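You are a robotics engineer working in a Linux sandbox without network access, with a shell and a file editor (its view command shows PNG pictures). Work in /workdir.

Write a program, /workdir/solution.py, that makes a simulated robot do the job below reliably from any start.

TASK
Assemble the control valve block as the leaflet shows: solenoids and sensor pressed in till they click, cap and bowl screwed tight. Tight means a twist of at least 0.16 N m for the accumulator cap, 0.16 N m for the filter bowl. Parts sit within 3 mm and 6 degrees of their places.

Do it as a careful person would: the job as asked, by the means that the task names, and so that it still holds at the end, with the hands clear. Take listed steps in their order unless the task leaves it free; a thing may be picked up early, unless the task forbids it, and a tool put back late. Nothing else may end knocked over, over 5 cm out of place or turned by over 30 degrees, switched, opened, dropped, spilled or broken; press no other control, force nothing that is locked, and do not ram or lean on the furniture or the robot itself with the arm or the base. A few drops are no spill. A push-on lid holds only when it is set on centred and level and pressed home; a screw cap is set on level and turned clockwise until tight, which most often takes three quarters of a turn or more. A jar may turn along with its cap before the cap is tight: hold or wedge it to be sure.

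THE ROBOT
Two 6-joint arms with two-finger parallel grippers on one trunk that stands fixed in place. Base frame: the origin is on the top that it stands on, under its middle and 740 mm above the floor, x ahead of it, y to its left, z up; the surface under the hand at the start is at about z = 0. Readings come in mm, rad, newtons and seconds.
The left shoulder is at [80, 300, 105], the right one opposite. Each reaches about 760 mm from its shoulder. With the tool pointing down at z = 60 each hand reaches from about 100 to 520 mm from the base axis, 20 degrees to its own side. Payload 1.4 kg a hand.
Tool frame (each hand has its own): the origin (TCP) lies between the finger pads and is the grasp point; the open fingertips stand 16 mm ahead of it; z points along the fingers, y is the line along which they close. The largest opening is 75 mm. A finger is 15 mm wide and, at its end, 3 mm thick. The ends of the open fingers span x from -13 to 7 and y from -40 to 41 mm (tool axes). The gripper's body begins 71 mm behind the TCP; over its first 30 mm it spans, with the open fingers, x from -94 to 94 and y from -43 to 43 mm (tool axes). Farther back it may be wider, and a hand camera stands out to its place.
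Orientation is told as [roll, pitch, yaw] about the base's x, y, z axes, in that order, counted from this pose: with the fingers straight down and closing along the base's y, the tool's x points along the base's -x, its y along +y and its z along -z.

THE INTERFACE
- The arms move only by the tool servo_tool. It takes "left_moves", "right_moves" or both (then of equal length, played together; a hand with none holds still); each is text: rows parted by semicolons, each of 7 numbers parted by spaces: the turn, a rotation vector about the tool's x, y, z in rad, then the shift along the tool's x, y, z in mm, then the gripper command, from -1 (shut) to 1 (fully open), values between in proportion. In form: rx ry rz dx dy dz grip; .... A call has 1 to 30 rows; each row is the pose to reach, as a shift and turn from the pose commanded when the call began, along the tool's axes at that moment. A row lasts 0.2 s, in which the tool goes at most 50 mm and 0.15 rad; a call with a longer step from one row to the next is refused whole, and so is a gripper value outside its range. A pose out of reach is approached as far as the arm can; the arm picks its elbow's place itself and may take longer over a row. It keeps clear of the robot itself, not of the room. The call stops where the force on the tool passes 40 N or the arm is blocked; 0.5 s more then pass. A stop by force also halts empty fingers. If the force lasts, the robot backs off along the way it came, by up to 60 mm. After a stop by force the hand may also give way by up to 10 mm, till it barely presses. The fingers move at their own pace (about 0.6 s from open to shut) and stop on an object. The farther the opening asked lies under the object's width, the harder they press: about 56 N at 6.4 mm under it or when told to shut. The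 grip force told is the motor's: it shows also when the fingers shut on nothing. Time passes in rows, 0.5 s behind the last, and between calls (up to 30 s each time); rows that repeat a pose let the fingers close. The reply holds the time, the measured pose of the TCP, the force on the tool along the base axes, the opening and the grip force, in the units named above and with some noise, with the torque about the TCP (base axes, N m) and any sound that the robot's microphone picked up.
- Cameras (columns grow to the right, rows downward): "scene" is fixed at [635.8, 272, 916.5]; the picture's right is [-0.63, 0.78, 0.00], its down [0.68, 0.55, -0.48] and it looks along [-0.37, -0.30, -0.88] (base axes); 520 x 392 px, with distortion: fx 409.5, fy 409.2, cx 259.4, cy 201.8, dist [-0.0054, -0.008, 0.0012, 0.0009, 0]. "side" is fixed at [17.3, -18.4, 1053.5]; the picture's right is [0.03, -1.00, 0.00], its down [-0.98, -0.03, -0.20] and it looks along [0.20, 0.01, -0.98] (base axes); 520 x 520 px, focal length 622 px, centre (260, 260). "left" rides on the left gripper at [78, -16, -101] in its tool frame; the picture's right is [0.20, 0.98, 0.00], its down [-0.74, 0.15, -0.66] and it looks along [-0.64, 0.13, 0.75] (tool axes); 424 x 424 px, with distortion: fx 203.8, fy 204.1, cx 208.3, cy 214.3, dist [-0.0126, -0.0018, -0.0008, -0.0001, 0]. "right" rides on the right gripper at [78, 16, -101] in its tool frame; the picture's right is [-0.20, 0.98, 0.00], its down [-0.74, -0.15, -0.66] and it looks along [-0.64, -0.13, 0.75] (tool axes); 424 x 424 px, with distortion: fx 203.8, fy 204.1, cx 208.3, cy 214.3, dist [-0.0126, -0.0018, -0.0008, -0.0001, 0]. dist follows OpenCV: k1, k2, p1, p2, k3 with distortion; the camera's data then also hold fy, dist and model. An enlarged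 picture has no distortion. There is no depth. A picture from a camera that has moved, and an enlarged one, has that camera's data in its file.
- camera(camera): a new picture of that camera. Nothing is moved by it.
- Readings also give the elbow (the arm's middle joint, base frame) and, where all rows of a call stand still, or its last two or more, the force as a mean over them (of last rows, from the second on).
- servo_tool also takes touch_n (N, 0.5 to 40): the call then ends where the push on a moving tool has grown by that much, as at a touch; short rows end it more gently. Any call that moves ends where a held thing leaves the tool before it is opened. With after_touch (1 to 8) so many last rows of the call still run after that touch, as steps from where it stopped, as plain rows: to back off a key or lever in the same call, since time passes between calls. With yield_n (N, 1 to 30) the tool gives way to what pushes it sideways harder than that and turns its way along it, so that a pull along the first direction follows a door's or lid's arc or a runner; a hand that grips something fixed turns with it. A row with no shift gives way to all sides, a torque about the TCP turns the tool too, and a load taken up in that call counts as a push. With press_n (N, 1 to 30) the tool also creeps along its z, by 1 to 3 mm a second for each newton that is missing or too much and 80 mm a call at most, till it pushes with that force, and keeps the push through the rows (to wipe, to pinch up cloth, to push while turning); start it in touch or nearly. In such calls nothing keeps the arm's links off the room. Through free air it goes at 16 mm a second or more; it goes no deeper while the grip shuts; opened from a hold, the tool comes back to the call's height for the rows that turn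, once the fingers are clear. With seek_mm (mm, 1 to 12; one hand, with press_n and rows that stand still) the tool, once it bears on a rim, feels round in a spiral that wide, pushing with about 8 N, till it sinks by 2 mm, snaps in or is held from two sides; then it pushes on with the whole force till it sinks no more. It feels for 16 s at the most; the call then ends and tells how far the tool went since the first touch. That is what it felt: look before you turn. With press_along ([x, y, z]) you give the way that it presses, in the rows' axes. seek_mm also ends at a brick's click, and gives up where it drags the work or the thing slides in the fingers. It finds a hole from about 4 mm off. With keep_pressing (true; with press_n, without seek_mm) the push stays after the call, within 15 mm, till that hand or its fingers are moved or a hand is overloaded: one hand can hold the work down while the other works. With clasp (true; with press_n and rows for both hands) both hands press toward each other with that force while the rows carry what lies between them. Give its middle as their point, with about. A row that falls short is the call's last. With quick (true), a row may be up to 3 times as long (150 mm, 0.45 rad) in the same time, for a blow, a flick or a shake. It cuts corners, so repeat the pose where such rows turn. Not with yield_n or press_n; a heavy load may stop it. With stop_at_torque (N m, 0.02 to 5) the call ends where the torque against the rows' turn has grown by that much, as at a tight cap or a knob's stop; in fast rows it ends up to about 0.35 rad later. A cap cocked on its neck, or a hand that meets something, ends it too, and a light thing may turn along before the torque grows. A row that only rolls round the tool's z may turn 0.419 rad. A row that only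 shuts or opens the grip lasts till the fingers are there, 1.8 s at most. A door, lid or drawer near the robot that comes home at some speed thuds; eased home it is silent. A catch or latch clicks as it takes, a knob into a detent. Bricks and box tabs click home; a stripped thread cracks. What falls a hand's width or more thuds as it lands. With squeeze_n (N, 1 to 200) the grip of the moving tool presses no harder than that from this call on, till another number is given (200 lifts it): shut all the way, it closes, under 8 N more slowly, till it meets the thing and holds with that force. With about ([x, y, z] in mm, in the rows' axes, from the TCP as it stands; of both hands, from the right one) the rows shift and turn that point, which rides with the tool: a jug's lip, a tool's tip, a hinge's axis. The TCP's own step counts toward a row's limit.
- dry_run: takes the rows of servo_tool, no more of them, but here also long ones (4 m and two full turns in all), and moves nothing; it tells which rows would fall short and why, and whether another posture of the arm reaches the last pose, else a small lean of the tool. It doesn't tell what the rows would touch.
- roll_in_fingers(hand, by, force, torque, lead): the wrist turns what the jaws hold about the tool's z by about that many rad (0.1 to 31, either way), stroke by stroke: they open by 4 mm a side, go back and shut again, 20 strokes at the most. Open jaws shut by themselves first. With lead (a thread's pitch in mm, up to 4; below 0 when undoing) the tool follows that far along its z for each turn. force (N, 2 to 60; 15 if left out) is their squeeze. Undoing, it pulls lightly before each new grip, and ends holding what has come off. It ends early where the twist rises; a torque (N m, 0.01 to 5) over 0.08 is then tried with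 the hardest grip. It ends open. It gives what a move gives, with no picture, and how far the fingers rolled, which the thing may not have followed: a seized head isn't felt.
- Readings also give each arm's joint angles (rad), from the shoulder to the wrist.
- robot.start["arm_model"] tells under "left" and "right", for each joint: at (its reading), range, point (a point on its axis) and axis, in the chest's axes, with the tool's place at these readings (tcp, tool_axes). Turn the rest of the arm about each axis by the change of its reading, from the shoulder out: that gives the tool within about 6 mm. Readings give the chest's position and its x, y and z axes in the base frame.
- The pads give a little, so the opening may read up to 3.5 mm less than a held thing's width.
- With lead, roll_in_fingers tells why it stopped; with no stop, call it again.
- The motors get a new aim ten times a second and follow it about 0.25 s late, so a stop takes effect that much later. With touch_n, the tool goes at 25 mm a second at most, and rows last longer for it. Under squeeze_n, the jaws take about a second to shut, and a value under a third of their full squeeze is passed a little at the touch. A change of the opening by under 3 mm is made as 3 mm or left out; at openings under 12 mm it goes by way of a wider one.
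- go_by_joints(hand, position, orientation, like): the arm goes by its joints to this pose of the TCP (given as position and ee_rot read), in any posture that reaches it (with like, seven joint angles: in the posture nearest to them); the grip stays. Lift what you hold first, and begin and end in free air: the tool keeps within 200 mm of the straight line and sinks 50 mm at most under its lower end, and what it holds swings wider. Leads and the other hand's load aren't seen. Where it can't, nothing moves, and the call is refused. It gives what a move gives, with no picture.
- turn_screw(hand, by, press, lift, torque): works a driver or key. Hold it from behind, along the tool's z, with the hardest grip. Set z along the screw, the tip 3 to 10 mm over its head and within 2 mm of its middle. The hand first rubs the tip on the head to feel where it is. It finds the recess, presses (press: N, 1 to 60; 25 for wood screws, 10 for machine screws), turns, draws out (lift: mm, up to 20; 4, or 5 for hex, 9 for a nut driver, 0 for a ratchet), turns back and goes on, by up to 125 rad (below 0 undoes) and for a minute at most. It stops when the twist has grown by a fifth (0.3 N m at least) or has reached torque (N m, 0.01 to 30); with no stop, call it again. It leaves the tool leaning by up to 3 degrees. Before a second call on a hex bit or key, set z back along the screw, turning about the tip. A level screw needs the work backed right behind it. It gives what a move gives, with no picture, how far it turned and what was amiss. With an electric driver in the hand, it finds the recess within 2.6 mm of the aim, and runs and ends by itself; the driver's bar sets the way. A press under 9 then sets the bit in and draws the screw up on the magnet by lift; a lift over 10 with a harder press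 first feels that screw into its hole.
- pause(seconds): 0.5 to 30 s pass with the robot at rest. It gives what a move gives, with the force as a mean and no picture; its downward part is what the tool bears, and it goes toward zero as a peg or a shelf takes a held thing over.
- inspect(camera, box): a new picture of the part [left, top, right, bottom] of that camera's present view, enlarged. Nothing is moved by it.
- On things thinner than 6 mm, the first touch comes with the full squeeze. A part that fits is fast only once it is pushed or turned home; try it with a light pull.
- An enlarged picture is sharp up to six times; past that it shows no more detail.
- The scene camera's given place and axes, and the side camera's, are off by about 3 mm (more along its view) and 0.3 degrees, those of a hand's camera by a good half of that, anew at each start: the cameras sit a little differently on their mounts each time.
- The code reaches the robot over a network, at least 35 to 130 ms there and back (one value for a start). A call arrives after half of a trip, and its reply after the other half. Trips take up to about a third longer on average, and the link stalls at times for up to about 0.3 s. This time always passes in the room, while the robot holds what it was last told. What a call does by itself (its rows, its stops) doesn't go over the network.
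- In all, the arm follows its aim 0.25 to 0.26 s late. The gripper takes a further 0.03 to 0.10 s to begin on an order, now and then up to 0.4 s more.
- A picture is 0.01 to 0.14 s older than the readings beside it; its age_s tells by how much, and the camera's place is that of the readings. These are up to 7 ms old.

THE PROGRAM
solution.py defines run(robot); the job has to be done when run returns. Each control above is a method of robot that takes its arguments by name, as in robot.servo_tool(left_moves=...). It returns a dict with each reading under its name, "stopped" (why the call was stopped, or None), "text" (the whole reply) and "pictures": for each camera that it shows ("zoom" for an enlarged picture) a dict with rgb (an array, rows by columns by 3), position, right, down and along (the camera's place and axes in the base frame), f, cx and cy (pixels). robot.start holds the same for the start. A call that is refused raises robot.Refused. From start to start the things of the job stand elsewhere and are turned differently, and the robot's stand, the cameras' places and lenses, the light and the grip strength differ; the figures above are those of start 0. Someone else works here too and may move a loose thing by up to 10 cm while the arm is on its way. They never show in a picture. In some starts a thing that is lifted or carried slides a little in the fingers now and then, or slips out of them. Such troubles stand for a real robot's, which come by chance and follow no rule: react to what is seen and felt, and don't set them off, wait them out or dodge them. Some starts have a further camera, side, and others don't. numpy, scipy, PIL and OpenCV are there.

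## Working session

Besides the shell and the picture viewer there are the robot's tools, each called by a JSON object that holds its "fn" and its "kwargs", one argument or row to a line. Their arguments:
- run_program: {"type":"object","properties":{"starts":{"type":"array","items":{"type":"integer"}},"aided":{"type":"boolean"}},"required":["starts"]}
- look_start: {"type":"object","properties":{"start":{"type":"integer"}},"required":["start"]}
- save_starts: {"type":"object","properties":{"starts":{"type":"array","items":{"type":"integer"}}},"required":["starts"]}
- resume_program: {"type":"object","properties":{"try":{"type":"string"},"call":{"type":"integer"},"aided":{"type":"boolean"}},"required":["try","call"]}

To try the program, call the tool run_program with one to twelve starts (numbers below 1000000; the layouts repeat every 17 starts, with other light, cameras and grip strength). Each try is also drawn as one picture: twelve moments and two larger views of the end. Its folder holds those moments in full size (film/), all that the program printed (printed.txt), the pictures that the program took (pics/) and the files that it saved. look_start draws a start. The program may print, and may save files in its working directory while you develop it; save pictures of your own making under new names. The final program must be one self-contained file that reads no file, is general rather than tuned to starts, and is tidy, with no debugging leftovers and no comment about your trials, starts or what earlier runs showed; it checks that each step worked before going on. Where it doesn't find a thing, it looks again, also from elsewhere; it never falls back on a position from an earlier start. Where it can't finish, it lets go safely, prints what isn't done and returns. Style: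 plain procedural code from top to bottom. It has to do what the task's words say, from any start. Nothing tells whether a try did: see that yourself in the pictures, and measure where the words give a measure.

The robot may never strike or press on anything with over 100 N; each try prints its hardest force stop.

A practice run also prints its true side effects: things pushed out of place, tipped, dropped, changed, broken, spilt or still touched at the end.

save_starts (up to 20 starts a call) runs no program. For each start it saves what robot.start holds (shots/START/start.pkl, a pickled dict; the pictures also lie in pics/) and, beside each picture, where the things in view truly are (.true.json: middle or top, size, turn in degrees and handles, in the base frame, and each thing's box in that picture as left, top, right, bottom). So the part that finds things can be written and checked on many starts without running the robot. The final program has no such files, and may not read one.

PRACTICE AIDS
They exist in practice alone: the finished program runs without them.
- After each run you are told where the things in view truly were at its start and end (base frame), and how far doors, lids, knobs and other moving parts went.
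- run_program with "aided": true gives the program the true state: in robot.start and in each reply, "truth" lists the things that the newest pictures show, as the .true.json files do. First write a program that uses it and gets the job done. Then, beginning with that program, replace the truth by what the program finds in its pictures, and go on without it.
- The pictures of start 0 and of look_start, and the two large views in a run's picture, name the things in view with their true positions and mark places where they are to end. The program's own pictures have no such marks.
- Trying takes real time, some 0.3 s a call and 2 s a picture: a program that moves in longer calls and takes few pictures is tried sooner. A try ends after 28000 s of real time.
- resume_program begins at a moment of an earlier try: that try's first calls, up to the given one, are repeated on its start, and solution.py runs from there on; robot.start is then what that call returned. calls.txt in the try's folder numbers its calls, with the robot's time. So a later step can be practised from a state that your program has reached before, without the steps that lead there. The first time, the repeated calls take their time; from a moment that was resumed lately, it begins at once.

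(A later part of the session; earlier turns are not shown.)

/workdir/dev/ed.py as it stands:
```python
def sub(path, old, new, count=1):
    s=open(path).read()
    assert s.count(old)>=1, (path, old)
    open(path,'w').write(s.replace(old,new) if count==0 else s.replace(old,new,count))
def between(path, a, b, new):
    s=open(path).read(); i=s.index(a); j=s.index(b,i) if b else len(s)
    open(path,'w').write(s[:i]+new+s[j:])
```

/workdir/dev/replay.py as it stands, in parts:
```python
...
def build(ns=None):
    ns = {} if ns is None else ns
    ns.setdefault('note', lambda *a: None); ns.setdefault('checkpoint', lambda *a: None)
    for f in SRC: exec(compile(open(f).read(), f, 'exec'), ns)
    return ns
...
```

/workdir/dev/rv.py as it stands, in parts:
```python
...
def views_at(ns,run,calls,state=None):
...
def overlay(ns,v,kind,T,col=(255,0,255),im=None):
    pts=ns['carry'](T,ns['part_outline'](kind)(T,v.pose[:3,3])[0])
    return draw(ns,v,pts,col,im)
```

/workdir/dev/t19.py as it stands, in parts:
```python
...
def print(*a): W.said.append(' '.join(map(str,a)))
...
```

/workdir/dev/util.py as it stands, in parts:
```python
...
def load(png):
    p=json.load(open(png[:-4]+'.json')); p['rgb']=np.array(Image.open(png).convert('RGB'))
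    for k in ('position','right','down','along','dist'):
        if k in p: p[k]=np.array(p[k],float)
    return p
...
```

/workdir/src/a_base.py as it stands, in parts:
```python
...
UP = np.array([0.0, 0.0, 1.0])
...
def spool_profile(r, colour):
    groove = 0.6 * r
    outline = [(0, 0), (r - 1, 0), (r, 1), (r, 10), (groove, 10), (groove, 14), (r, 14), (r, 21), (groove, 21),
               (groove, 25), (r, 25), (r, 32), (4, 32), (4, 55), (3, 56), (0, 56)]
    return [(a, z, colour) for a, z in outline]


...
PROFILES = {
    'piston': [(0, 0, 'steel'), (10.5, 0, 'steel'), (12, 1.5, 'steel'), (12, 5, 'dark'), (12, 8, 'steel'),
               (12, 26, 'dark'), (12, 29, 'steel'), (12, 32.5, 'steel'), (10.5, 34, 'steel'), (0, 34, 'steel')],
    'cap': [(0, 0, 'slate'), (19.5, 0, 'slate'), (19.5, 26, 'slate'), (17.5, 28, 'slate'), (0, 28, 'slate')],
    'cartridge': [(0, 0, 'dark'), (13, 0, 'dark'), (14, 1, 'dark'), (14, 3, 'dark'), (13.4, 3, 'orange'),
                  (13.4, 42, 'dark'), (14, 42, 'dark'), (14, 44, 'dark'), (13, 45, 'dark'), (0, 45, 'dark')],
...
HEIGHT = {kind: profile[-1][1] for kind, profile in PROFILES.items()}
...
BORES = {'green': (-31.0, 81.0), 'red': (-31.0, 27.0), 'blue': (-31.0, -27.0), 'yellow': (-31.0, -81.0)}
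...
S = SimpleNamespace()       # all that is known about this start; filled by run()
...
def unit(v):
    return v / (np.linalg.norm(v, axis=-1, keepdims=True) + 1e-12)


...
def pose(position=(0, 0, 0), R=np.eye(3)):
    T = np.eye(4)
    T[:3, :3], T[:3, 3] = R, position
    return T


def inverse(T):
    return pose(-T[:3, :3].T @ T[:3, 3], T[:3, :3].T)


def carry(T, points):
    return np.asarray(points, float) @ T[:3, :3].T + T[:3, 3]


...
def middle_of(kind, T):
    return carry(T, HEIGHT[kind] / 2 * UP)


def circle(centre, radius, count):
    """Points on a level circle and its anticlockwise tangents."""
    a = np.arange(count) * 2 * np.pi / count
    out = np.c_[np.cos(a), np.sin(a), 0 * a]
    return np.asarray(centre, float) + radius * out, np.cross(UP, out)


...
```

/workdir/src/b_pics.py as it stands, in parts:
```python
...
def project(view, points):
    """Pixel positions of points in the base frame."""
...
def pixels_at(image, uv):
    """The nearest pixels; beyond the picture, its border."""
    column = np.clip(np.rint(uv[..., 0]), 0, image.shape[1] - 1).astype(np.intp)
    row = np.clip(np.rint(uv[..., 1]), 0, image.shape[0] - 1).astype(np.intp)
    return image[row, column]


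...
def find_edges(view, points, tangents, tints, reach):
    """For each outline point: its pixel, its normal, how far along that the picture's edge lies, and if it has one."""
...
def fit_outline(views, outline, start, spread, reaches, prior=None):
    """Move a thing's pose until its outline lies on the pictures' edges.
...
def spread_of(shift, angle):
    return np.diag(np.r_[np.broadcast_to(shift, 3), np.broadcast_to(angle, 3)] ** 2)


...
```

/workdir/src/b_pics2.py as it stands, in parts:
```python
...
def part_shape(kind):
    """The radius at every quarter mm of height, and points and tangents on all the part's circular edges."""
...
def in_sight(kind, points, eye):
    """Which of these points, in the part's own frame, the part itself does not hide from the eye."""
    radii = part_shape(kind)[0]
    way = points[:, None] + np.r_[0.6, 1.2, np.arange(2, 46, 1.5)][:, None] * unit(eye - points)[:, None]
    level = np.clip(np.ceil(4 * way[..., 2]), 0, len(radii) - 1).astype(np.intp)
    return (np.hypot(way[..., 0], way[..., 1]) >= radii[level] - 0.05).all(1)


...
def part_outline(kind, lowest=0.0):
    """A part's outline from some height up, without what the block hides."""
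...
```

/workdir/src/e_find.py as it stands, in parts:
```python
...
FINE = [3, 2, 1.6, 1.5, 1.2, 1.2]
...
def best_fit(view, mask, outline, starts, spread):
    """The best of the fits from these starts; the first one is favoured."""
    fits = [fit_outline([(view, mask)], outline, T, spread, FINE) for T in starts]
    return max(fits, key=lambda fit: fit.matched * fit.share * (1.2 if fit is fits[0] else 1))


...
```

```bash
cd /workdir; awk '/===== red/,/===== solenoid/' runs/019_start21/notes.txt | grep -v "settle" | cut -c1-170 | head -150
```

```text
527 ===== red left [ 0.16 -0.46  2.46  0.79  1.69  0.32] []
529 shift red merit 0.57 [0. 0. 0.]
530 measure red moved [0.12 0.38 0.66] at [256.92 276.59  29.78] [0. 0. 1.] share 0.66 164
530    other [257.26 276.7   29.28] [0.01 0.   1.  ] share 0.65 164
533 shift red merit 0.50 [0. 0. 0.]
534 measure red moved [ 0.16 -0.22  0.52] at [257.08 276.37  30.3 ] [0. 0. 1.] share 0.59 152
534    other [257.14 276.36  30.14] [0.01 0.01 1.  ] share 0.60 155
537 width 6.7
539 hold change [-2.48  0.18  4.06] [-0.69 -4.94  0.23] share 0.61 107 w 6.7
542 hold change [-0.23  0.41 -0.28] [ 0.02  0.15 -0.01] share 0.57 100 w 6.7
542 regard [ 0.06 -0.01  0.05  0.04 -0.02  0.03]
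545 hold change [0.13 0.1  0.13] [-0.03  0.22  0.01] share 0.58 101 w 6.7
545 regard [ 0.56  0.25 -0.09  0.04 -0.02  0.13]
549    lower [ 0.92 -0.47 -0.01] lag 0.0 [-0.2  1.4  0.2]
550    lower [ 0.19  0.61 -3.92] lag 0.1 [-0.3 -0.2  0.5]
551    lower [ 0.42  0.09 -7.33] lag 0.7 [ 1.3 -1.1  1. ]
552    lower [ -0.32   0.77 -11.93] lag 0.1 [ 1.  -0.8  0. ]
553    lower [ -1.18   0.04 -15.34] lag 0.7 [0.  0.2 2.3]
554    lower [ -1.18  -0.06 -15.33] lag 4.7 [ 1.5 -2.   5. ]
555    lower [ -0.78   0.45 -15.62] lag 8.4 [ 1.5 -1.7  6.3]
555 level -11.6 FEEL
556    lower [ -0.4    0.06 -15.73] lag 0.0 [-0.3  0.9  3. ]
557    lower [ -0.4   -0.34 -15.52] lag 4.2 [-1.2  3.3 -0.7]
558    lower [  0.1   -0.14 -15.92] lag 7.8 [-0.3 -0.4  3.6]
558 level -11.9 STALL
562 hold change [-0.06  0.31 -0.1 ] [ 0.03  0.12 -0.01] share 0.60 104 w 6.7
562 regard [ 0.04 -0.21  0.26  0.01 -0.04  0.03]
564    lower [-0.25 -0.29  0.36] lag 0.4 [0.8 0.1 0.1]
565    lower [ 0.66 -0.6  -1.63] lag 2.4 [-0.2 -0.7  1.1]
566    lower [ 0.22 -0.21 -6.34] lag 1.7 [-0.1  0.5  0.1]
567    lower [ -0.14  -0.74 -10.73] lag 1.3 [ 1.7 -2.2  2. ]
568    lower [  0.    -0.15 -14.44] lag 1.6 [ 0.5 -0.5  0. ]
569    lower [  0.02  -0.35 -15.64] lag 4.4 [ 1.5 -0.6  3.3]
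570    lower [  0.02  -0.25 -15.83] lag 8.2 [ 0.7 -1.2  5.5]
570 level -11.8 FEEL
571    lower [ -0.09  -0.34 -16.  ] lag 0.0 [-0.2  0.7  1.6]
572    lower [  0.11  -0.75 -15.95] lag 4.1 [-1.5  1.2  1. ]
573    lower [  0.01  -0.95 -16.15] lag 7.9 [ 0.8 -0.6  4.5]
573 level -12.2 STALL
577 hold change [ 0.04 -0.34  0.23] [ 0.06 -0.08 -0.02] share 0.61 107 w 6.7
577 regard [ 0.69  0.41 -0.08  0.05 -0.03  0.15]
581    lower [-0.02  0.73 -1.28] lag 0.0 [ 0.   0.4 -0.7]
582    lower [ 0.18  0.34 -3.07] lag 2.2 [-0.8  1.  -0.2]
583    lower [ 0.21 -0.38 -6.86] lag 2.4 [1.1 0.2 0.3]
584    lower [ -0.23  -0.1  -11.97] lag 1.3 [-0.3  0.6  0.9]
585    lower [ -0.39   0.09 -15.17] lag 2.1 [ 0.1 -0.2  2.7]
586    lower [ -0.39  -0.02 -15.46] lag 5.8 [ 2.3 -2.4  4.7]
587    lower [ -0.49   0.09 -15.65] lag 9.6 [ 1.3 -0.9  6.3]
587 level -11.6 FEEL
588    lower [  0.77  -1.95 -24.4 ] lag 0.0 [-0.3  0.4  0.2]
589    lower [  0.68  -2.06 -25.8 ] lag 2.6 [ 1.2 -0.5 -0.1]
590    lower [  0.61  -1.87 -28.48] lag 3.9 [ 1.1 -1.3  1.3]
591    lower [  0.24  -2.19 -30.68] lag 5.7 [ 1.4 -1.4  2.2]
592    lower [  0.35  -1.89 -32.27] lag 8.1 [ 1.7 -1.2  3.4]
592 level -28.3 
597 seat red [ 0.12 -0.26 -0.66] [ 0.22 -0.19] share 0.88 61
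600 shift blue merit 0.54 [0. 0. 0.]
601 measure blue moved [ 1.09  1.55 -1.23] at [152.09 -30.34  26.77] [0. 0. 1.] share 0.80 210
601 ===== blue right [ 1.24 -0.1   2.22  0.65  1.57 -0.  ] []
603 shift blue merit 0.58 [0. 0. 0.]
604 measure blue moved [0.03 0.32 0.24] at [152.13 -30.02  27.01] [0. 0. 1.] share 0.75 199
607 shift blue merit 0.55 [ 0.  -1.5  0. ]
608 measure blue moved [0.31 1.55 0.26] at [152.44 -29.97  27.27] [0. 0. 1.] share 0.73 203
608    other [152.57 -29.73  27.04] [0.   0.01 1.  ] share 0.73 203
612 width 6.7
614 hold change [-1.58 -0.63  2.1 ] [ 0.74 -5.13 -0.25] share 0.64 120 w 6.7
617 hold change [ 0.04 -0.58  0.15] [ 0.29  0.12 -0.08] share 0.59 112 w 6.7
617 regard [ 0.16 -0.12  0.01  0.08  0.07 -0.06]
620 hold change [0.05 0.44 0.59] [-0.22  0.29  0.07] share 0.60 115 w 6.7
620 regard [-0.14 -0.01  0.04  0.08  0.09 -0.05]
623    lower [-0.17 -0.18 -0.33] lag 0.0 [-1.4 -0.7  0. ]
624    lower [ 1.03  1.31 -1.5 ] lag 2.8 [-1.3 -0.8  0. ]
625    lower [-0.01  0.66 -8.05] lag 0.3 [0.3 0.9 0.2]
626    lower [  0.1    0.54 -11.87] lag 0.5 [ 1.1  1.  -0.3]
627    lower [  0.5    0.23 -15.19] lag 1.1 [0.9 0.6 1.3]
628    lower [  0.52   1.61 -16.88] lag 3.5 [ 0.5 -0.6  2.2]
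629    lower [  0.83   1.19 -22.19] lag 2.1 [0.7 1.7 1. ]
630    lower [  0.55   1.37 -25.8 ] lag 2.5 [-1.   0.2  0.3]
631    lower [  0.39   1.54 -28.7 ] lag 3.6 [0.1 0.8 0.9]
632    lower [  0.68   1.14 -31.11] lag 5.2 [0.9 0.8 1.1]
633    lower [  0.69   1.23 -32.51] lag 7.8 [0.1 0.4 2.2]
633 level -28.5 
638 seat blue [-0.18 -0.02 -0.25] [-0.01 -0.07] share 0.94 44
641 shift yellow merit 0.53 [1.5 0.  0. ]
642 measure yellow moved [-1.34  0.25  2.53] at [256.16 235.36  30.53] [ 0. -0.  1.] share 0.70 177
642    other [255.94 235.43  30.78] [ 0. -0.  1.] share 0.70 176
642 ===== yellow left [ 0.32 -0.43  2.44  0.76  1.57  0.  ] []
644 shift yellow merit 0.57 [0. 0. 0.]
645 measure yellow moved [ 0.79  0.17 -0.14] at [256.95 235.53  30.39] [ 0. -0.  1.] share 0.67 169
645    other [256.92 235.53  30.43] [ 0. -0.  1.] share 0.67 168
648 shift yellow merit 0.49 [3. 0. 0.]
649 measure yellow moved [-2.37 -0.07  0.07] at [257.58 235.46  30.46] [ 0. -0.  1.] share 0.59 154
649    other [257.45 235.48  30.42] [ 0.01 -0.    1.  ] share 0.58 151
651 width 6.7
653 hold change [ 0.21  0.21 -0.29] [ 0.12  0.13 -0.05] share 0.57 95 w 6.7
656 hold change [ 2.09 -0.47  1.48] [ 0.5   5.41 -0.22] share 0.59 105 w 6.7
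656 regard [ 0.25  0.21 -0.17  0.06 -0.03  0.06]
661 hold change [-0.35  0.68  0.23] [ 0.22 -0.24 -0.11] share 0.57 101 w 6.7
661 regard [ 0.09 -0.14 -0.08  0.02 -0.04  0.03]
665    lower [1.11 1.06 1.22] lag 1.2 [-0.7  0.9 -0.1]
666    lower [ 0.04 -0.97 -3.09] lag 0.9 [-0.6  1.6 -0.8]
667    lower [ 0.08 -0.37 -6.69] lag 1.3 [ 0.2  0.2 -1. ]
668    lower [ -0.47  -0.28 -10.89] lag 1.1 [ 0.5 -1.   0.3]
669    lower [  0.07  -0.68 -15.99] lag 0.0 [ 0.1 -0.9  0.2]
670    lower [  0.01  -0.59 -19.69] lag 0.3 [-0.9 -0.9  0. ]
671    lower [ -0.07  -0.69 -22.27] lag 1.7 [ 2.  -1.4  1.4]
672    lower [  0.24  -0.18 -22.95] lag 5.0 [ 0.9 -1.3  0.3]
673    lower [  0.85   0.02 -23.84] lag 8.2 [ 0.9 -2.1  4. ]
673 level -19.8 FEEL
674    lower [ -0.44  -0.18 -24.73] lag 0.0 [-0.6  1.   2.2]
675    lower [ -0.25  -0.39 -24.45] lag 4.3 [0.  1.8 0.3]
676    lower [ -0.24  -0.59 -24.76] lag 8.0 [-1.6  3.2  2.1]
676 level -20.8 STALL
681 hold change [ 0.46 -0.37 -0.01] [ 0.01 -0.29 -0.01] share 0.56 103 w 6.7
681 regard [ 0.69  0.35 -0.31  0.04 -0.03  0.15]
683    lower [-0.43  0.01 -0.29] lag 0.0 [-0.5  0.3 -0.4]
684    lower [ 0.1 -0.4 -4.5] lag -0.2 [-0.8  1.2  0.2]
685    lower [-0.04  0.5  -9.18] lag -0.9 [ 0.7 -1.7 -0.4]
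686    lower [ -0.09   0.7  -14.38] lag -2.1 [-0.3 -0.9 -0.2]
687    lower [  0.02  -0.11 -16.79] lag -0.5 [0.  1.3 0.2]
688    lower [ -0.43  -0.42 -21.5 ] lag -1.2 [ 1.1 -1.2 -0.4]
689    lower [ -0.12  -0.52 -23.31] lag 1.0 [ 0.4 -2.7  1.3]
690    lower [  0.1   -0.22 -24.79] lag 3.5 [0.  0.1 1.8]
691    lower [ -0.4   -0.22 -24.85] lag 7.4 [ 0.7 -1.8  2.5]
691 level -20.9 FEEL
692    lower [ -1.29  -0.63 -26.1 ] lag 0.0 [0.  0.5 2. ]
693    lower [ -0.79  -0.32 -25.8 ] lag 4.3 [-0.9  2.1 -0.1]
694    lower [ -0.69  -0.02 -25.68] lag 8.4 [ 1.4 -1.3  1.7]
694 level -21.7 STALL
698 hold change [-0.21  0.36 -0.45] [-0.04  0.16  0.02] share 0.57 102 w 6.7
698 regard [ 0.39  0.23 -0.08  0.03 -0.03  0.09]
700    lower [-0.37  0.28  0.26] lag 0.3 [ 0.6 -0.5 -0.5]
701    lower [ 0.65 -0.33 -3.21] lag 0.8 [ 2.4 -3.4  1.5]
702    lower [ 0.21  0.17 -8.53] lag -0.5 [ 0.7 -0.4  0. ]
703    lower [  0.25   0.36 -12.73] lag -0.7 [-1.3  2.7 -0.4]
704    lower [ -0.34  -0.55 -14.22] lag 1.8 [ 1.7 -3.7  2.2]
705    lower [ -0.23  -0.24 -15.01] lag 5.0 [-0.4 -0.9  2. ]
706    lower [ -0.98   0.35 -18.42] lag 5.6 [ 1.9 -2.   0.6]
707    lower [ -0.55   0.35 -22.32] lag 5.7 [ 0.2 -0.3  1.2]
708    lower [ -0.43   0.14 -24.33] lag 7.7 [-0.7  1.7  1. ]
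708 level -20.3 FEEL
709    lower [ -0.82   0.34 -24.89] lag 0.0 [-1.2  1.1  1.1]
710    lower [ -0.82   0.34 -24.79] lag 4.1 [ 0.1  2.7 -0.7]
711    lower [ -0.82   0.34 -24.89] lag 8.0 [-0.9  1.5  1. ]
711 level -20.9 STALL
717 hold change [ 0.15 -0.21  0.14] [ 0.02 -0.   -0.01] share 0.59 108 w 6.7
717 regard [-0.24 -0.05 -0.05  0.03 -0.01  0.01]
718    lower [-0.11  0.11  1.16] lag 1.2 [-0.9  1.   0. ]
719    lower [-0.28 -0.3  -2.14] lag 1.9 [ 0.9 -0.4 -0.5]
720    lower [-0.02  0.29 -7.35] lag 0.7 [-0.6 -0.3  0.8]
```

```bash
cd /workdir/dev; cat > t21.py <<'E'
from rv import *
ns=build(globals())
np.set_printoptions(precision=2,suppress=True,linewidth=200)
run='../runs/019_start21'
vs=views_at(ns,run,[530,601,604,642,545,620,661])
ims=[]
for n,kind,mid in ((530,'red',[256.92,276.59,29.78]),(604,'blue',[152.13,-30.02,27.01]),(642,'yellow',[256.16,235.36,30.53])):
    v=vs[n]; T=pose(np.array(mid)-28*UP)
    fit=best_fit(v,v.free,part_outline(kind),[T],spread_of([3,3,2],[.004,.004,1e-4])); print(fit.share,v.rgb.shape)
    a=cv2.resize(np.clip(v.rgb,0,255).astype(np.uint8),None,fx=2,fy=2,interpolation=cv2.INTER_CUBIC)
    b=overlay(ns,v,kind,fit.pose); c=int(2*project(v,middle_of(kind,T))[0]); c=np.clip(c,130,a.shape[1]-130)
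    ims+=[a[:,c-130:c+130],b[:,c-130:c+130]]
Image.fromarray(np.hstack(ims)).save('/tmp/sp.png')
E
python3 t21.py
```

```text
0.656 (424, 424, 3)
0.7471698113207547 (424, 424, 3)
0.7023809523809523 (424, 424, 3)
```

View /tmp/sp.png

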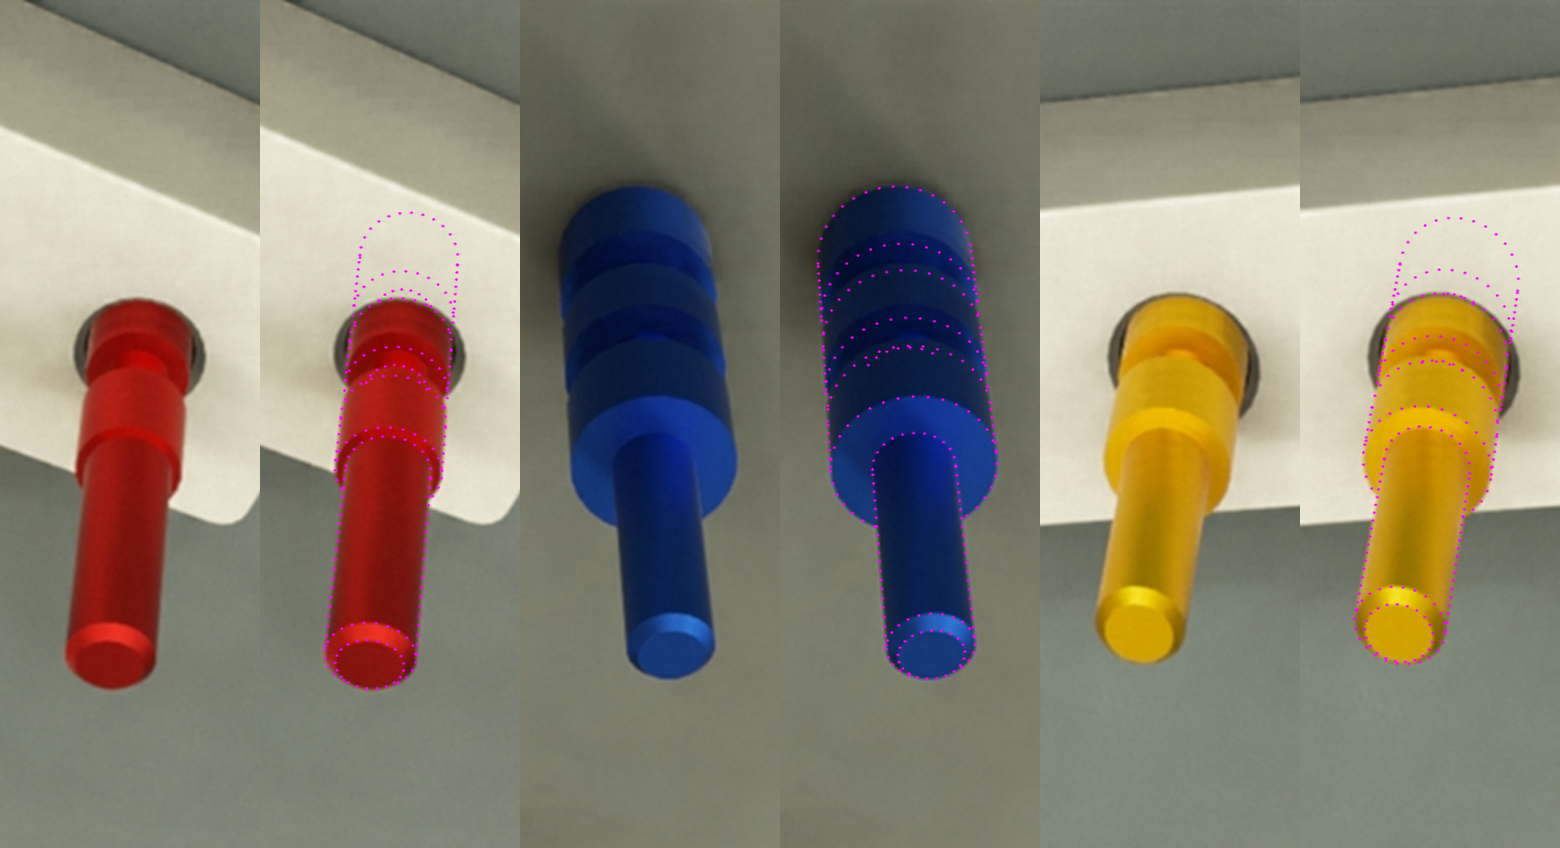

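```bash
cd /workdir/dev; cat > t22.py <<'E'
"""collects close-ups with fitted poses from run 019"""
from rv import *
import re
ns=build(globals())
data=[]
for run in sorted(glob.glob('../runs/019*')):
    items=[]
    for l in open(run+'/notes.txt'):
        m=re.match(r'(\d+) measure (\w+) moved .* at \[(.*?)\] \[(.*?)\] share (\S+)',l)
        if m and float(m[5])>.44: items.append((int(m[1]),m[2],np.array(m[3].split(),float),np.array(m[4].split(),float)))
    vs=views_at(ns,run,[i[0] for i in items])
    for n,kind,mid,ax in items:
        v=vs[n]; T=pose(mid-HEIGHT[kind]/2*UP)
        fit=fit_outline([(v,v.free)],part_outline(kind),T,spread_of([3,3,2],[.004,.004,1e-4]),[4,3,2,1.6,1.5,1.2,1.2])
        v.rgb=v.rgb.astype(np.uint8)
        data.append((run[8:],n,kind,v,fit.pose,fit.share,S.estimate.copy()))
pickle.dump(data,open('/tmp/close.pkl','wb'))
import collections
by=collections.defaultdict(list)
for d in data: by[d[2]].append(round(d[5],2))
for k,v in by.items(): print(k,sorted(v))
E
python3 t22.py
cat > t23.py <<'E'
from rv import *
ns=build(globals())
np.set_printoptions(precision=2,suppress=True,linewidth=250)
data=pickle.load(open('/tmp/close.pkl','rb'))
def strength(v,P,Tn):
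    uv=project(v,P); al=unit(project(v,P+.1*Tn)-uv); nr=np.c_[al[:,1],-al[:,0]]
    f=lambda u: cv2.remap(v.rgb,u[:,None].astype(np.float32),None,cv2.INTER_LINEAR)[:,0]
    a,b=f(uv+1.5*nr),f(uv-1.5*nr)
    return np.linalg.norm(a-b,axis=1)/((a+b).mean(1)/2+40)*(pixels_at(v.free,uv)>0)
for kind in sys.argv[1:]:
    ds=[d for d in data if d[2]==kind and d[5]>.5]
    for d in ds: d[3].rgb=d[3].rgb.astype(np.float32)
    print(kind,len(ds))
    # edge strength on the side facing the camera, along the outer radius
    radii=part_shape(kind)[0]
    zs=np.arange(-1,HEIGHT[kind]+1,.5); out=[]
    for z in zs:
        i=int(np.clip(4*z,0,len(radii)-1)); r=radii[max(0,i-12):i+12].max() if kind in BORES and z<34 else radii[max(0,i-2):i+3].max(); tot=[]
        for _,_,_,v,T,_,_ in ds:
            eye=carry(inverse(T),v.pose[:3,3]); h=np.arctan2(eye[1],eye[0])+np.linspace(-.8,.8,15)
            P=np.c_[r*np.cos(h),r*np.sin(h),z+0*h]; Tn=np.c_[-np.sin(h),np.cos(h),0*h]
            tot.append(np.median(strength(v,carry(T,P),Tn@T[:3,:3].T)))
        out.append(np.mean(tot))
    out=np.array(out)
    print('  peaks',[(float(zs[i]),round(float(out[i]),2)) for i in range(1,len(zs)-1) if out[i]>=out[i-1] and out[i]>out[i+1] and out[i]>.03])
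    for r,z,c in PROFILES[kind]:
        if not r: continue
        fr=[];off=[];n=0
        for _,_,_,v,T,_,_ in ds:
            P,Tn=circle((0,0,z),r,40); s=in_sight(kind,P,carry(inverse(T),v.pose[:3,3]))
            P,Tn=carry(T,P[s]),Tn[s]@T[:3,:3].T; ok=pixels_at(v.free,project(v,P))>0 if len(P) else []
            if np.sum(ok)<3: continue
            zoom=(v.focal[0]/204)**.5
            uv,nr,o,f=find_edges(v,P[ok],Tn[ok],0*P[ok],1.2*zoom); fr.append((f&(np.abs(o)/zoom<.54)).mean()); n+=np.sum(ok)
        print('   r %.1f z %.1f'%(r,z),'seen %.0f%%'%(100*n/40/len(ds)),'match %.2f'%np.mean(fr) if fr else '')
E
python3 t23.py blue green red piston cartridge solenoid sensor cap bowl
```

```text
piston [np.float64(0.47), np.float64(0.56), np.float64(0.59), np.float64(0.59), np.float64(0.61), np.float64(0.62), np.float64(0.63), np.float64(0.67), np.float64(0.68), np.float64(0.7), np.float64(0.7), np.float64(0.71), np.float64(0.72), np.float64(0.73)]
cap [np.float64(0.8), np.float64(0.86), np.float64(0.87), np.float64(0.89), np.float64(0.92), np.float64(0.92), np.float64(0.93), np.float64(0.93), np.float64(0.95), np.float64(0.97), np.float64(0.98), np.float64(0.98)]
cartridge [np.float64(0.62), np.float64(0.65), np.float64(0.67), np.float64(0.68), np.float64(0.69), np.float64(0.7), np.float64(0.72), np.float64(0.72), np.float64(0.73), np.float64(0.73), np.float64(0.77), np.float64(0.78)]
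bowl [np.float64(0.75), np.float64(0.78), np.float64(0.81), np.float64(0.88), np.float64(0.92), np.float64(0.93), np.float64(0.95), np.float64(0.96), np.float64(0.96), np.float64(0.97), np.float64(0.97), np.float64(0.99)]
sensor [np.float64(0.78), np.float64(0.8), np.float64(0.83), np.float64(0.83), np.float64(0.85), np.float64(0.86), np.float64(0.86), np.float64(0.86), np.float64(0.87), np.float64(0.87), np.float64(0.87), np.float64(0.87), np.float64(0.88), np.float64(0.88), np.float64(0.89)]
green [np.float64(0.64), np.float64(0.73), np.float64(0.74), np.float64(0.76), np.float64(0.77), np.float64(0.81), np.float64(0.83), np.float64(0.85), np.float64(0.85)]
red [np.float64(0.6), np.float64(0.62), np.float64(0.62), np.float64(0.66), np.float64(0.68), np.float64(0.69), np.float64(0.7), np.float64(0.74), np.float64(0.76)]
blue [np.float64(0.73), np.float64(0.74), np.float64(0.75), np.float64(0.76), np.float64(0.77), np.float64(0.79), np.float64(0.8), np.float64(0.85), np.float64(0.87)]
yellow [np.float64(0.58), np.float64(0.61), np.float64(0.62), np.float64(0.65), np.float64(0.69), np.float64(0.7), np.float64(0.71), np.float64(0.72), np.float64(0.73)]
solenoid [np.float64(0.57), np.float64(0.59), np.float64(0.64), np.float64(0.66), np.float64(0.67), np.float64(0.67), np.float64(0.67), np.float64(0.68), np.float64(0.69), np.float64(0.7), np.float64(0.7), np.float64(0.7), np.float64(0.71), np.float64(0.71), np.float64(0.71), np.float64(0.71), np.float64(0.72), np.float64(0.72), np.float64(0.72), np.float64(0.72), np.float64(0.72), np.float64(0.72), np.float64(0.73), np.float64(0.73), np.float64(0.73), np.float64(0.73), np.float64(0.73), np.float64(0.74), np.float64(0.74), np.float64(0.74), np.float64(0.74), np.float64(0.74), np.float64(0.75), np.float64(0.76), np.float64(0.76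), np.float64(0.81)]
blue 9
  peaks [(-0.5, 0.27), (1.0, 0.57), (8.0, 0.24), (10.5, 0.1), (13.0, 0.28), (15.5, 0.03), (19.0, 0.21), (22.0, 0.11), (24.0, 0.28), (32.0, 0.65), (34.5, 0.04), (37.0, 0.04), (38.5, 0.04), (39.5, 0.04), (40.5, 0.04), (41.5, 0.04), (43.0, 0.04), (45.0, 0.03), (46.0, 0.03), (48.5, 0.03), (51.0, 0.03), (55.0, 0.72)]
   r 7.0 z 0.0 seen 0% 
   r 8.0 z 1.0 seen 52% match 0.99
   r 8.0 z 10.0 seen 55% match 0.48
   r 4.8 z 10.0 seen 11% match 0.14
   r 4.8 z 14.0 seen 0% 
   r 8.0 z 14.0 seen 52% match 0.33
   r 8.0 z 21.0 seen 56% match 0.50
   r 4.8 z 21.0 seen 21% match 0.19
   r 4.8 z 25.0 seen 0% 
   r 8.0 z 25.0 seen 52% match 0.37
   r 8.0 z 32.0 seen 82% match 0.98
   r 4.0 z 32.0 seen 54% match 0.96
   r 4.0 z 55.0 seen 87% match 0.96
   r 3.0 z 56.0 seen 100% match 0.92
green 9
  peaks [(1.0, 0.54), (3.0, 0.13), (5.5, 0.04), (8.0, 0.13), (10.0, 0.12), (13.0, 0.2), (15.0, 0.08), (16.5, 0.04), (19.0, 0.15), (21.0, 0.12), (24.0, 0.19), (26.0, 0.06), (28.5, 0.04), (32.0, 0.35), (34.0, 0.06), (36.0, 0.04), (37.5, 0.04), (38.5, 0.05), (39.5, 0.04), (42.5, 0.04), (43.5, 0.04), (45.0, 0.04), (46.0, 0.04), (47.0, 0.04), (48.5, 0.04), (49.5, 0.04), (51.5, 0.04), (53.0, 0.04), (55.0, 0.61)]
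   r 6.0 z 0.0 seen 0% 
   r 7.0 z 1.0 seen 51% match 0.86
   r 7.0 z 10.0 seen 58% match 0.59
   r 4.2 z 10.0 seen 22% match 0.44
   r 4.2 z 14.0 seen 0% 
   r 7.0 z 14.0 seen 51% match 0.38
   r 7.0 z 21.0 seen 58% match 0.56
   r 4.2 z 21.0 seen 29% match 0.44
   r 4.2 z 25.0 seen 0% 
   r 7.0 z 25.0 seen 51% match 0.43
   r 7.0 z 32.0 seen 80% match 0.84
   r 4.0 z 32.0 seen 55% match 0.85
   r 4.0 z 55.0 seen 84% match 0.85
   r 3.0 z 56.0 seen 100% match 0.80
red 9
  peaks [(2.0, 0.06), (14.0, 0.98), (18.0, 0.13), (19.0, 0.28), (22.0, 0.09), (24.0, 0.32), (27.0, 0.04), (28.0, 0.04), (29.0, 0.04), (30.0, 0.03), (32.0, 0.31), (33.5, 0.19), (35.5, 0.04), (38.0, 0.04), (39.5, 0.04), (40.5, 0.04), (41.5, 0.04), (44.5, 0.04), (46.0, 0.04), (47.5, 0.04), (49.5, 0.04), (51.0, 0.04), (52.0, 0.04), (55.0, 0.54)]
   r 4.0 z 0.0 seen 0% 
   r 5.0 z 1.0 seen 52% match 0.01
   r 5.0 z 10.0 seen 60% match 0.14
   r 3.0 z 10.0 seen 42% match 0.39
   r 3.0 z 14.0 seen 0% 
   r 5.0 z 14.0 seen 52% match 0.70
   r 5.0 z 21.0 seen 62% match 0.45
   r 3.0 z 21.0 seen 46% match 0.40
   r 3.0 z 25.0 seen 0% 
   r 5.0 z 25.0 seen 52% match 0.43
   r 5.0 z 32.0 seen 70% match 0.98
   r 4.0 z 32.0 seen 53% match 1.00
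   r 4.0 z 55.0 seen 87% match 0.95
   r 3.0 z 56.0 seen 100% match 0.89
piston 13
  peaks [(1.0, 0.42), (5.0, 1.07), (8.0, 1.06), (26.0, 1.05), (29.0, 1.02), (33.0, 1.04), (34.0, 0.39)]
   r 10.5 z 0.0 seen 2% match 0.20
   r 12.0 z 1.5 seen 50% match 0.49
   r 12.0 z 5.0 seen 50% match 0.97
   r 12.0 z 8.0 seen 50% match 0.97
   r 12.0 z 26.0 seen 50% match 1.00
   r 12.0 z 29.0 seen 50% match 0.96
   r 12.0 z 32.5 seen 79% match 0.45
   r 10.5 z 34.0 seen 100% match 0.02
cartridge 12
  peaks [(0.0, 0.62), (1.0, 0.69), (3.0, 0.6), (4.5, 0.36), (10.0, 0.06), (11.0, 0.06), (12.0, 0.06), (13.5, 0.06), (14.5, 0.06), (16.5, 0.07), (19.0, 0.07), (20.0, 0.07), (21.5, 0.07), (23.5, 0.07), (24.5, 0.07), (26.0, 0.07), (27.5, 0.07), (29.0, 0.06), (30.0, 0.07), (31.0, 0.07), (32.0, 0.07), (33.5, 0.07), (34.5, 0.06), (37.0, 0.07), (38.0, 0.07), (42.0, 0.89), (44.0, 0.61)]
   r 13.0 z 0.0 seen 0% 
   r 14.0 z 1.0 seen 49% match 0.94
   r 14.0 z 3.0 seen 56% match 0.86
   r 13.4 z 3.0 seen 49% match 0.41
   r 13.4 z 42.0 seen 0% 
   r 14.0 z 42.0 seen 49% match 0.89
   r 14.0 z 44.0 seen 81% match 0.89
   r 13.0 z 45.0 seen 100% match 0.86
solenoid 36
  peaks [(0.0, 0.22), (1.5, 0.14), (6.0, 0.53), (35.5, 1.01), (42.5, 0.58), (48.0, 0.03), (49.0, 0.03), (50.0, 0.03), (53.0, 0.5)]
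   r 9.3 z 0.0 seen 0% 
   r 10.0 z 0.7 seen 12% match 0.37
   r 10.0 z 6.0 seen 0% 
   r 14.0 z 6.0 seen 49% match 0.98
   r 14.0 z 35.5 seen 49% match 0.90
   r 14.0 z 42.3 seen 76% match 0.45
   r 12.4 z 44.0 seen 81% match 0.20
   r 7.0 z 44.0 seen 52% match 0.89
   r 7.0 z 53.0 seen 100% match 0.86
sensor 15
  peaks [(0.0, 0.24), (1.0, 0.28), (3.0, 0.06), (5.0, 0.12), (8.5, 0.14), (12.0, 0.35), (20.0, 0.83), (35.5, 0.21), (44.0, 0.36)]
   r 3.3 z 0.0 seen 0% 
   r 4.0 z 0.7 seen 46% match 0.70
   r 4.0 z 12.0 seen 0% 
   r 10.5 z 12.0 seen 50% match 0.99
   r 10.5 z 20.0 seen 65% match 0.99
   r 9.0 z 20.0 seen 51% match 1.00
   r 9.0 z 35.5 seen 75% match 0.85
   r 8.5 z 36.0 seen 74% match 0.33
   r 6.0 z 36.0 seen 53% match 0.81
   r 6.0 z 44.0 seen 100% match 0.97
cap 12
  peaks [(0.0, 0.47), (3.5, 0.04), (7.0, 0.03), (12.0, 0.03), (13.5, 0.03), (18.0, 0.04), (19.0, 0.03), (20.0, 0.03), (21.0, 0.04), (23.0, 0.03), (26.0, 0.7)]
   r 19.5 z 0.0 seen 47% match 0.93
   r 19.5 z 26.0 seen 78% match 0.96
   r 17.5 z 28.0 seen 100% match 0.96
bowl 12
  peaks [(0.0, 1.16), (2.5, 0.05), (4.5, 0.04), (6.0, 0.04), (7.5, 0.04), (9.0, 0.04), (10.5, 0.04), (12.0, 0.04), (13.0, 0.04), (14.5, 0.03), (16.5, 0.04), (17.5, 0.04), (20.0, 0.04), (21.0, 0.04), (22.5, 0.03), (24.0, 0.04), (25.5, 0.04), (27.5, 0.04), (28.5, 0.04), (30.0, 0.04), (33.5, 0.04), (34.5, 0.04), (35.5, 0.04), (37.0, 0.04), (38.0, 0.04), (39.0, 0.04), (41.0, 0.04), (42.5, 0.04), (44.5, 0.04), (46.0, 0.04), (47.0, 0.04), (48.0, 0.04), (50.0, 0.49)]
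   r 22.5 z 0.0 seen 45% match 0.99
   r 22.5 z 50.0 seen 71% match 0.95
   r 20.5 z 52.0 seen 100% match 0.86
```

```bash
cd /workdir; PYTHONPATH=dev python3 - <<'E'
from ed import *
between('src/a_base.py','    groove = 0.6 * r','    return [(a, z, colour)','''    outline = [(0, 0), (r - 1, 0), (r, 1), (r, 8), (r - 2, 8), (r - 2, 13), (r, 13), (r, 19), (r - 2, 19),
               (r - 2, 24), (r, 24), (r, 32), (4, 32), (4, 55), (3, 56), (0, 56)]
''')
sub('src/a_base.py',"(10.5, 0, 'steel'), (12, 1.5, 'steel')","(11, 0, 'steel'), (12, 1, 'steel')")
sub('src/a_base.py',"(12, 32.5, 'steel'), (10.5, 34, 'steel')","(12, 33, 'steel'), (11, 34, 'steel')")
E
cd dev; cat > t24.py <<'E'
"""scan each profile vertex over (dr,dz) with refitted poses"""
from rv import *
ns=build(globals())
np.set_printoptions(precision=2,suppress=True,linewidth=250)
data=pickle.load(open('/tmp/close.pkl','rb'))
def strength(v,P,Tn):
    uv=project(v,P); al=unit(project(v,P+.1*Tn)-uv); nr=np.c_[al[:,1],-al[:,0]]
    f=lambda u: cv2.remap(v.rgb,u[:,None].astype(np.float32),None,cv2.INTER_LINEAR)[:,0]
    a,b=f(uv+1.*nr),f(uv-1.*nr)
    return np.minimum(np.linalg.norm(a-b,axis=1)/((a+b).mean(1)/2+40),.5)*(pixels_at(v.free,uv)>0)
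for kind in sys.argv[1:]:
    ds=[]
    for d in data:
        if d[2]==kind:
            v=d[3]; v.rgb=v.rgb.astype(np.float32); S.estimate=d[6]
            fit=fit_outline([(v,v.free)],part_outline(kind,15 if kind in('red','yellow') else 0),d[4],spread_of([3,3,2],[.004,.004,1e-4]),FINE); ds.append((v,fit.pose,fit.share))
    print(kind,np.sort([d[2] for d in ds]))
    for r,z,c in PROFILES[kind]:
        if not r: continue
        drs,dzs=np.arange(-2,2.1,.25),np.arange(-1,1.1,.25); M=np.zeros((len(drs),len(dzs))); n=0
        for v,T,_ in ds:
            P,Tn=circle((0,0,z),r,40); s=in_sight(kind,P,carry(inverse(T),v.pose[:3,3]))
            if s.sum()<4: continue
            n+=1; out=unit(P[s]*[1,1,0])
            Q=(P[s]+drs[:,None,None,None]*out+dzs[:,None,None]*UP)
            M+=strength(v,carry(T,Q.reshape(-1,3)),np.broadcast_to(Tn[s]@T[:3,:3].T,Q.shape).reshape(-1,3)).reshape(Q.shape[:3]).mean(2)
        if n:
            M/=n; i,j=np.unravel_index(M.argmax(),M.shape); i0=M[:,4].argmax()
            print('   r %.1f z %.1f: %.2f; best r %.2f z %.2f: %.2f; same z r %.2f: %.2f'%(r,z,M[8,4],r+drs[i],z+dzs[j],M[i,j],r+drs[i0],M[i0,4]))
E
python3 t24.py blue green red yellow piston cartridge solenoid
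```

```text
blue [0.88 0.89 0.9  0.91 0.92 0.93 0.93 0.94 0.95]
   r 8.0 z 1.0: 0.42; best r 8.00 z 1.00: 0.42; same z r 8.00: 0.42
   r 8.0 z 8.0: 0.33; best r 8.00 z 8.00: 0.33; same z r 8.00: 0.33
   r 6.0 z 8.0: 0.09; best r 8.00 z 8.00: 0.27; same z r 8.00: 0.27
   r 8.0 z 13.0: 0.33; best r 8.00 z 13.00: 0.33; same z r 8.00: 0.33
   r 8.0 z 19.0: 0.31; best r 8.00 z 19.00: 0.31; same z r 8.00: 0.31
   r 6.0 z 19.0: 0.08; best r 8.00 z 19.00: 0.25; same z r 8.00: 0.25
   r 8.0 z 24.0: 0.34; best r 8.00 z 24.00: 0.34; same z r 8.00: 0.34
   r 8.0 z 32.0: 0.46; best r 8.00 z 32.00: 0.46; same z r 8.00: 0.46
   r 4.0 z 32.0: 0.30; best r 4.00 z 32.00: 0.30; same z r 4.00: 0.30
   r 4.0 z 55.0: 0.46; best r 4.00 z 55.00: 0.46; same z r 4.00: 0.46
   r 3.0 z 56.0: 0.41; best r 4.00 z 55.00: 0.45; same z r 3.00: 0.41
green [0.56 0.7  0.86 0.87 0.89 0.91 0.93 0.94 0.94]
   r 7.0 z 1.0: 0.40; best r 7.00 z 1.00: 0.40; same z r 7.00: 0.40
   r 7.0 z 8.0: 0.25; best r 7.00 z 8.00: 0.25; same z r 7.00: 0.25
   r 5.0 z 8.0: 0.08; best r 7.00 z 8.00: 0.20; same z r 7.00: 0.20
   r 7.0 z 13.0: 0.26; best r 7.00 z 13.00: 0.26; same z r 7.00: 0.26
   r 7.0 z 19.0: 0.27; best r 7.00 z 19.00: 0.27; same z r 7.00: 0.27
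   r 5.0 z 19.0: 0.07; best r 7.00 z 19.00: 0.22; same z r 7.00: 0.22
   r 7.0 z 24.0: 0.26; best r 7.00 z 24.00: 0.26; same z r 7.00: 0.26
   r 7.0 z 32.0: 0.37; best r 7.00 z 32.00: 0.37; same z r 7.00: 0.37
   r 4.0 z 32.0: 0.27; best r 4.00 z 32.00: 0.27; same z r 4.00: 0.27
   r 4.0 z 55.0: 0.39; best r 4.00 z 55.00: 0.39; same z r 4.00: 0.39
   r 3.0 z 56.0: 0.35; best r 4.00 z 55.00: 0.38; same z r 3.00: 0.35
red [0.95 0.96 0.96 0.96 0.96 0.96 0.97 0.97 0.99]
   r 5.0 z 1.0: 0.02; best r 3.25 z 0.00: 0.03; same z r 4.00: 0.03
   r 5.0 z 8.0: 0.04; best r 3.00 z 9.00: 0.11; same z r 3.00: 0.07
   r 3.0 z 8.0: 0.04; best r 1.50 z 8.75: 0.22; same z r 1.00: 0.21
   r 5.0 z 13.0: 0.24; best r 5.00 z 14.00: 0.42; same z r 4.50: 0.33
   r 5.0 z 19.0: 0.37; best r 5.00 z 19.00: 0.37; same z r 5.00: 0.37
   r 3.0 z 19.0: 0.17; best r 5.00 z 19.00: 0.35; same z r 5.00: 0.35
   r 5.0 z 24.0: 0.37; best r 5.00 z 24.00: 0.37; same z r 5.00: 0.37
   r 5.0 z 32.0: 0.41; best r 5.00 z 32.00: 0.41; same z r 5.00: 0.41
   r 4.0 z 32.0: 0.27; best r 5.00 z 32.00: 0.38; same z r 5.00: 0.38
   r 4.0 z 55.0: 0.44; best r 4.00 z 55.00: 0.44; same z r 4.00: 0.44
   r 3.0 z 56.0: 0.40; best r 4.00 z 55.00: 0.44; same z r 3.00: 0.40
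yellow [0.85 0.89 0.9  0.9  0.92 0.93 0.93 0.94 0.94]
   r 6.0 z 1.0: 0.02; best r 6.25 z 0.00: 0.03; same z r 6.75: 0.03
   r 6.0 z 8.0: 0.05; best r 4.00 z 9.00: 0.10; same z r 4.00: 0.07
   r 4.0 z 8.0: 0.05; best r 2.75 z 9.00: 0.20; same z r 2.75: 0.18
   r 6.0 z 13.0: 0.27; best r 6.00 z 14.00: 0.43; same z r 5.50: 0.31
   r 6.0 z 19.0: 0.35; best r 6.00 z 19.00: 0.35; same z r 6.00: 0.35
   r 4.0 z 19.0: 0.06; best r 6.00 z 19.00: 0.31; same z r 6.00: 0.31
   r 6.0 z 24.0: 0.30; best r 6.00 z 24.00: 0.30; same z r 6.00: 0.30
   r 6.0 z 32.0: 0.34; best r 6.00 z 32.00: 0.34; same z r 6.00: 0.34
   r 4.0 z 32.0: 0.15; best r 6.00 z 32.00: 0.29; same z r 6.00: 0.29
   r 4.0 z 55.0: 0.42; best r 4.00 z 55.00: 0.42; same z r 4.00: 0.42
   r 3.0 z 56.0: 0.40; best r 4.00 z 55.00: 0.41; same z r 3.00: 0.40
piston [0.45 0.85 0.86 0.88 0.89 0.89 0.9  0.91 0.91 0.91 0.92 0.93 0.94 0.99]
   r 11.0 z 0.0: 0.50; best r 10.00 z -1.00: 0.50; same z r 11.00: 0.50
   r 12.0 z 1.0: 0.26; best r 12.00 z 1.00: 0.26; same z r 12.00: 0.26
   r 12.0 z 5.0: 0.42; best r 12.00 z 5.00: 0.42; same z r 12.00: 0.42
   r 12.0 z 8.0: 0.42; best r 12.00 z 8.00: 0.42; same z r 12.00: 0.42
   r 12.0 z 26.0: 0.45; best r 12.00 z 26.00: 0.45; same z r 12.00: 0.45
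   r 12.0 z 29.0: 0.44; best r 12.00 z 29.00: 0.44; same z r 12.00: 0.44
   r 12.0 z 33.0: 0.34; best r 12.00 z 33.00: 0.34; same z r 12.00: 0.34
   r 11.0 z 34.0: 0.33; best r 11.00 z 34.00: 0.33; same z r 11.00: 0.33
cartridge [0.64 0.65 0.68 0.68 0.69 0.71 0.73 0.73 0.73 0.73 0.77 0.8 ]
   r 14.0 z 1.0: 0.43; best r 14.00 z 1.00: 0.43; same z r 14.00: 0.43
   r 14.0 z 3.0: 0.37; best r 14.00 z 3.00: 0.37; same z r 14.00: 0.37
   r 13.4 z 3.0: 0.18; best r 13.90 z 2.75: 0.38; same z r 13.90: 0.34
   r 14.0 z 42.0: 0.47; best r 14.00 z 42.00: 0.47; same z r 14.00: 0.47
   r 14.0 z 44.0: 0.40; best r 14.00 z 44.00: 0.40; same z r 14.00: 0.40
   r 13.0 z 45.0: 0.34; best r 14.00 z 44.00: 0.39; same z r 13.00: 0.34
solenoid [0.56 0.59 0.65 0.67 0.67 0.67 0.68 0.68 0.69 0.69 0.69 0.7  0.7  0.7  0.71 0.71 0.71 0.72 0.72 0.72 0.72 0.72 0.73 0.74 0.74 0.74 0.74 0.75 0.75 0.75 0.75 0.75 0.76 0.78 0.78 0.81]
   r 10.0 z 0.7: 0.15; best r 10.25 z 0.45: 0.37; same z r 10.50: 0.35
   r 14.0 z 6.0: 0.32; best r 14.00 z 6.00: 0.32; same z r 14.00: 0.32
   r 14.0 z 35.5: 0.48; best r 14.25 z 35.75: 0.49; same z r 14.00: 0.48
   r 14.0 z 42.3: 0.23; best r 14.25 z 42.80: 0.38; same z r 14.25: 0.24
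   r 12.4 z 44.0: 0.06; best r 14.15 z 43.00: 0.37; same z r 13.65: 0.16
   r 7.0 z 44.0: 0.30; best r 7.00 z 43.75: 0.30; same z r 7.00: 0.30
   r 7.0 z 53.0: 0.36; best r 5.50 z 53.00: 0.46; same z r 5.50: 0.46
```

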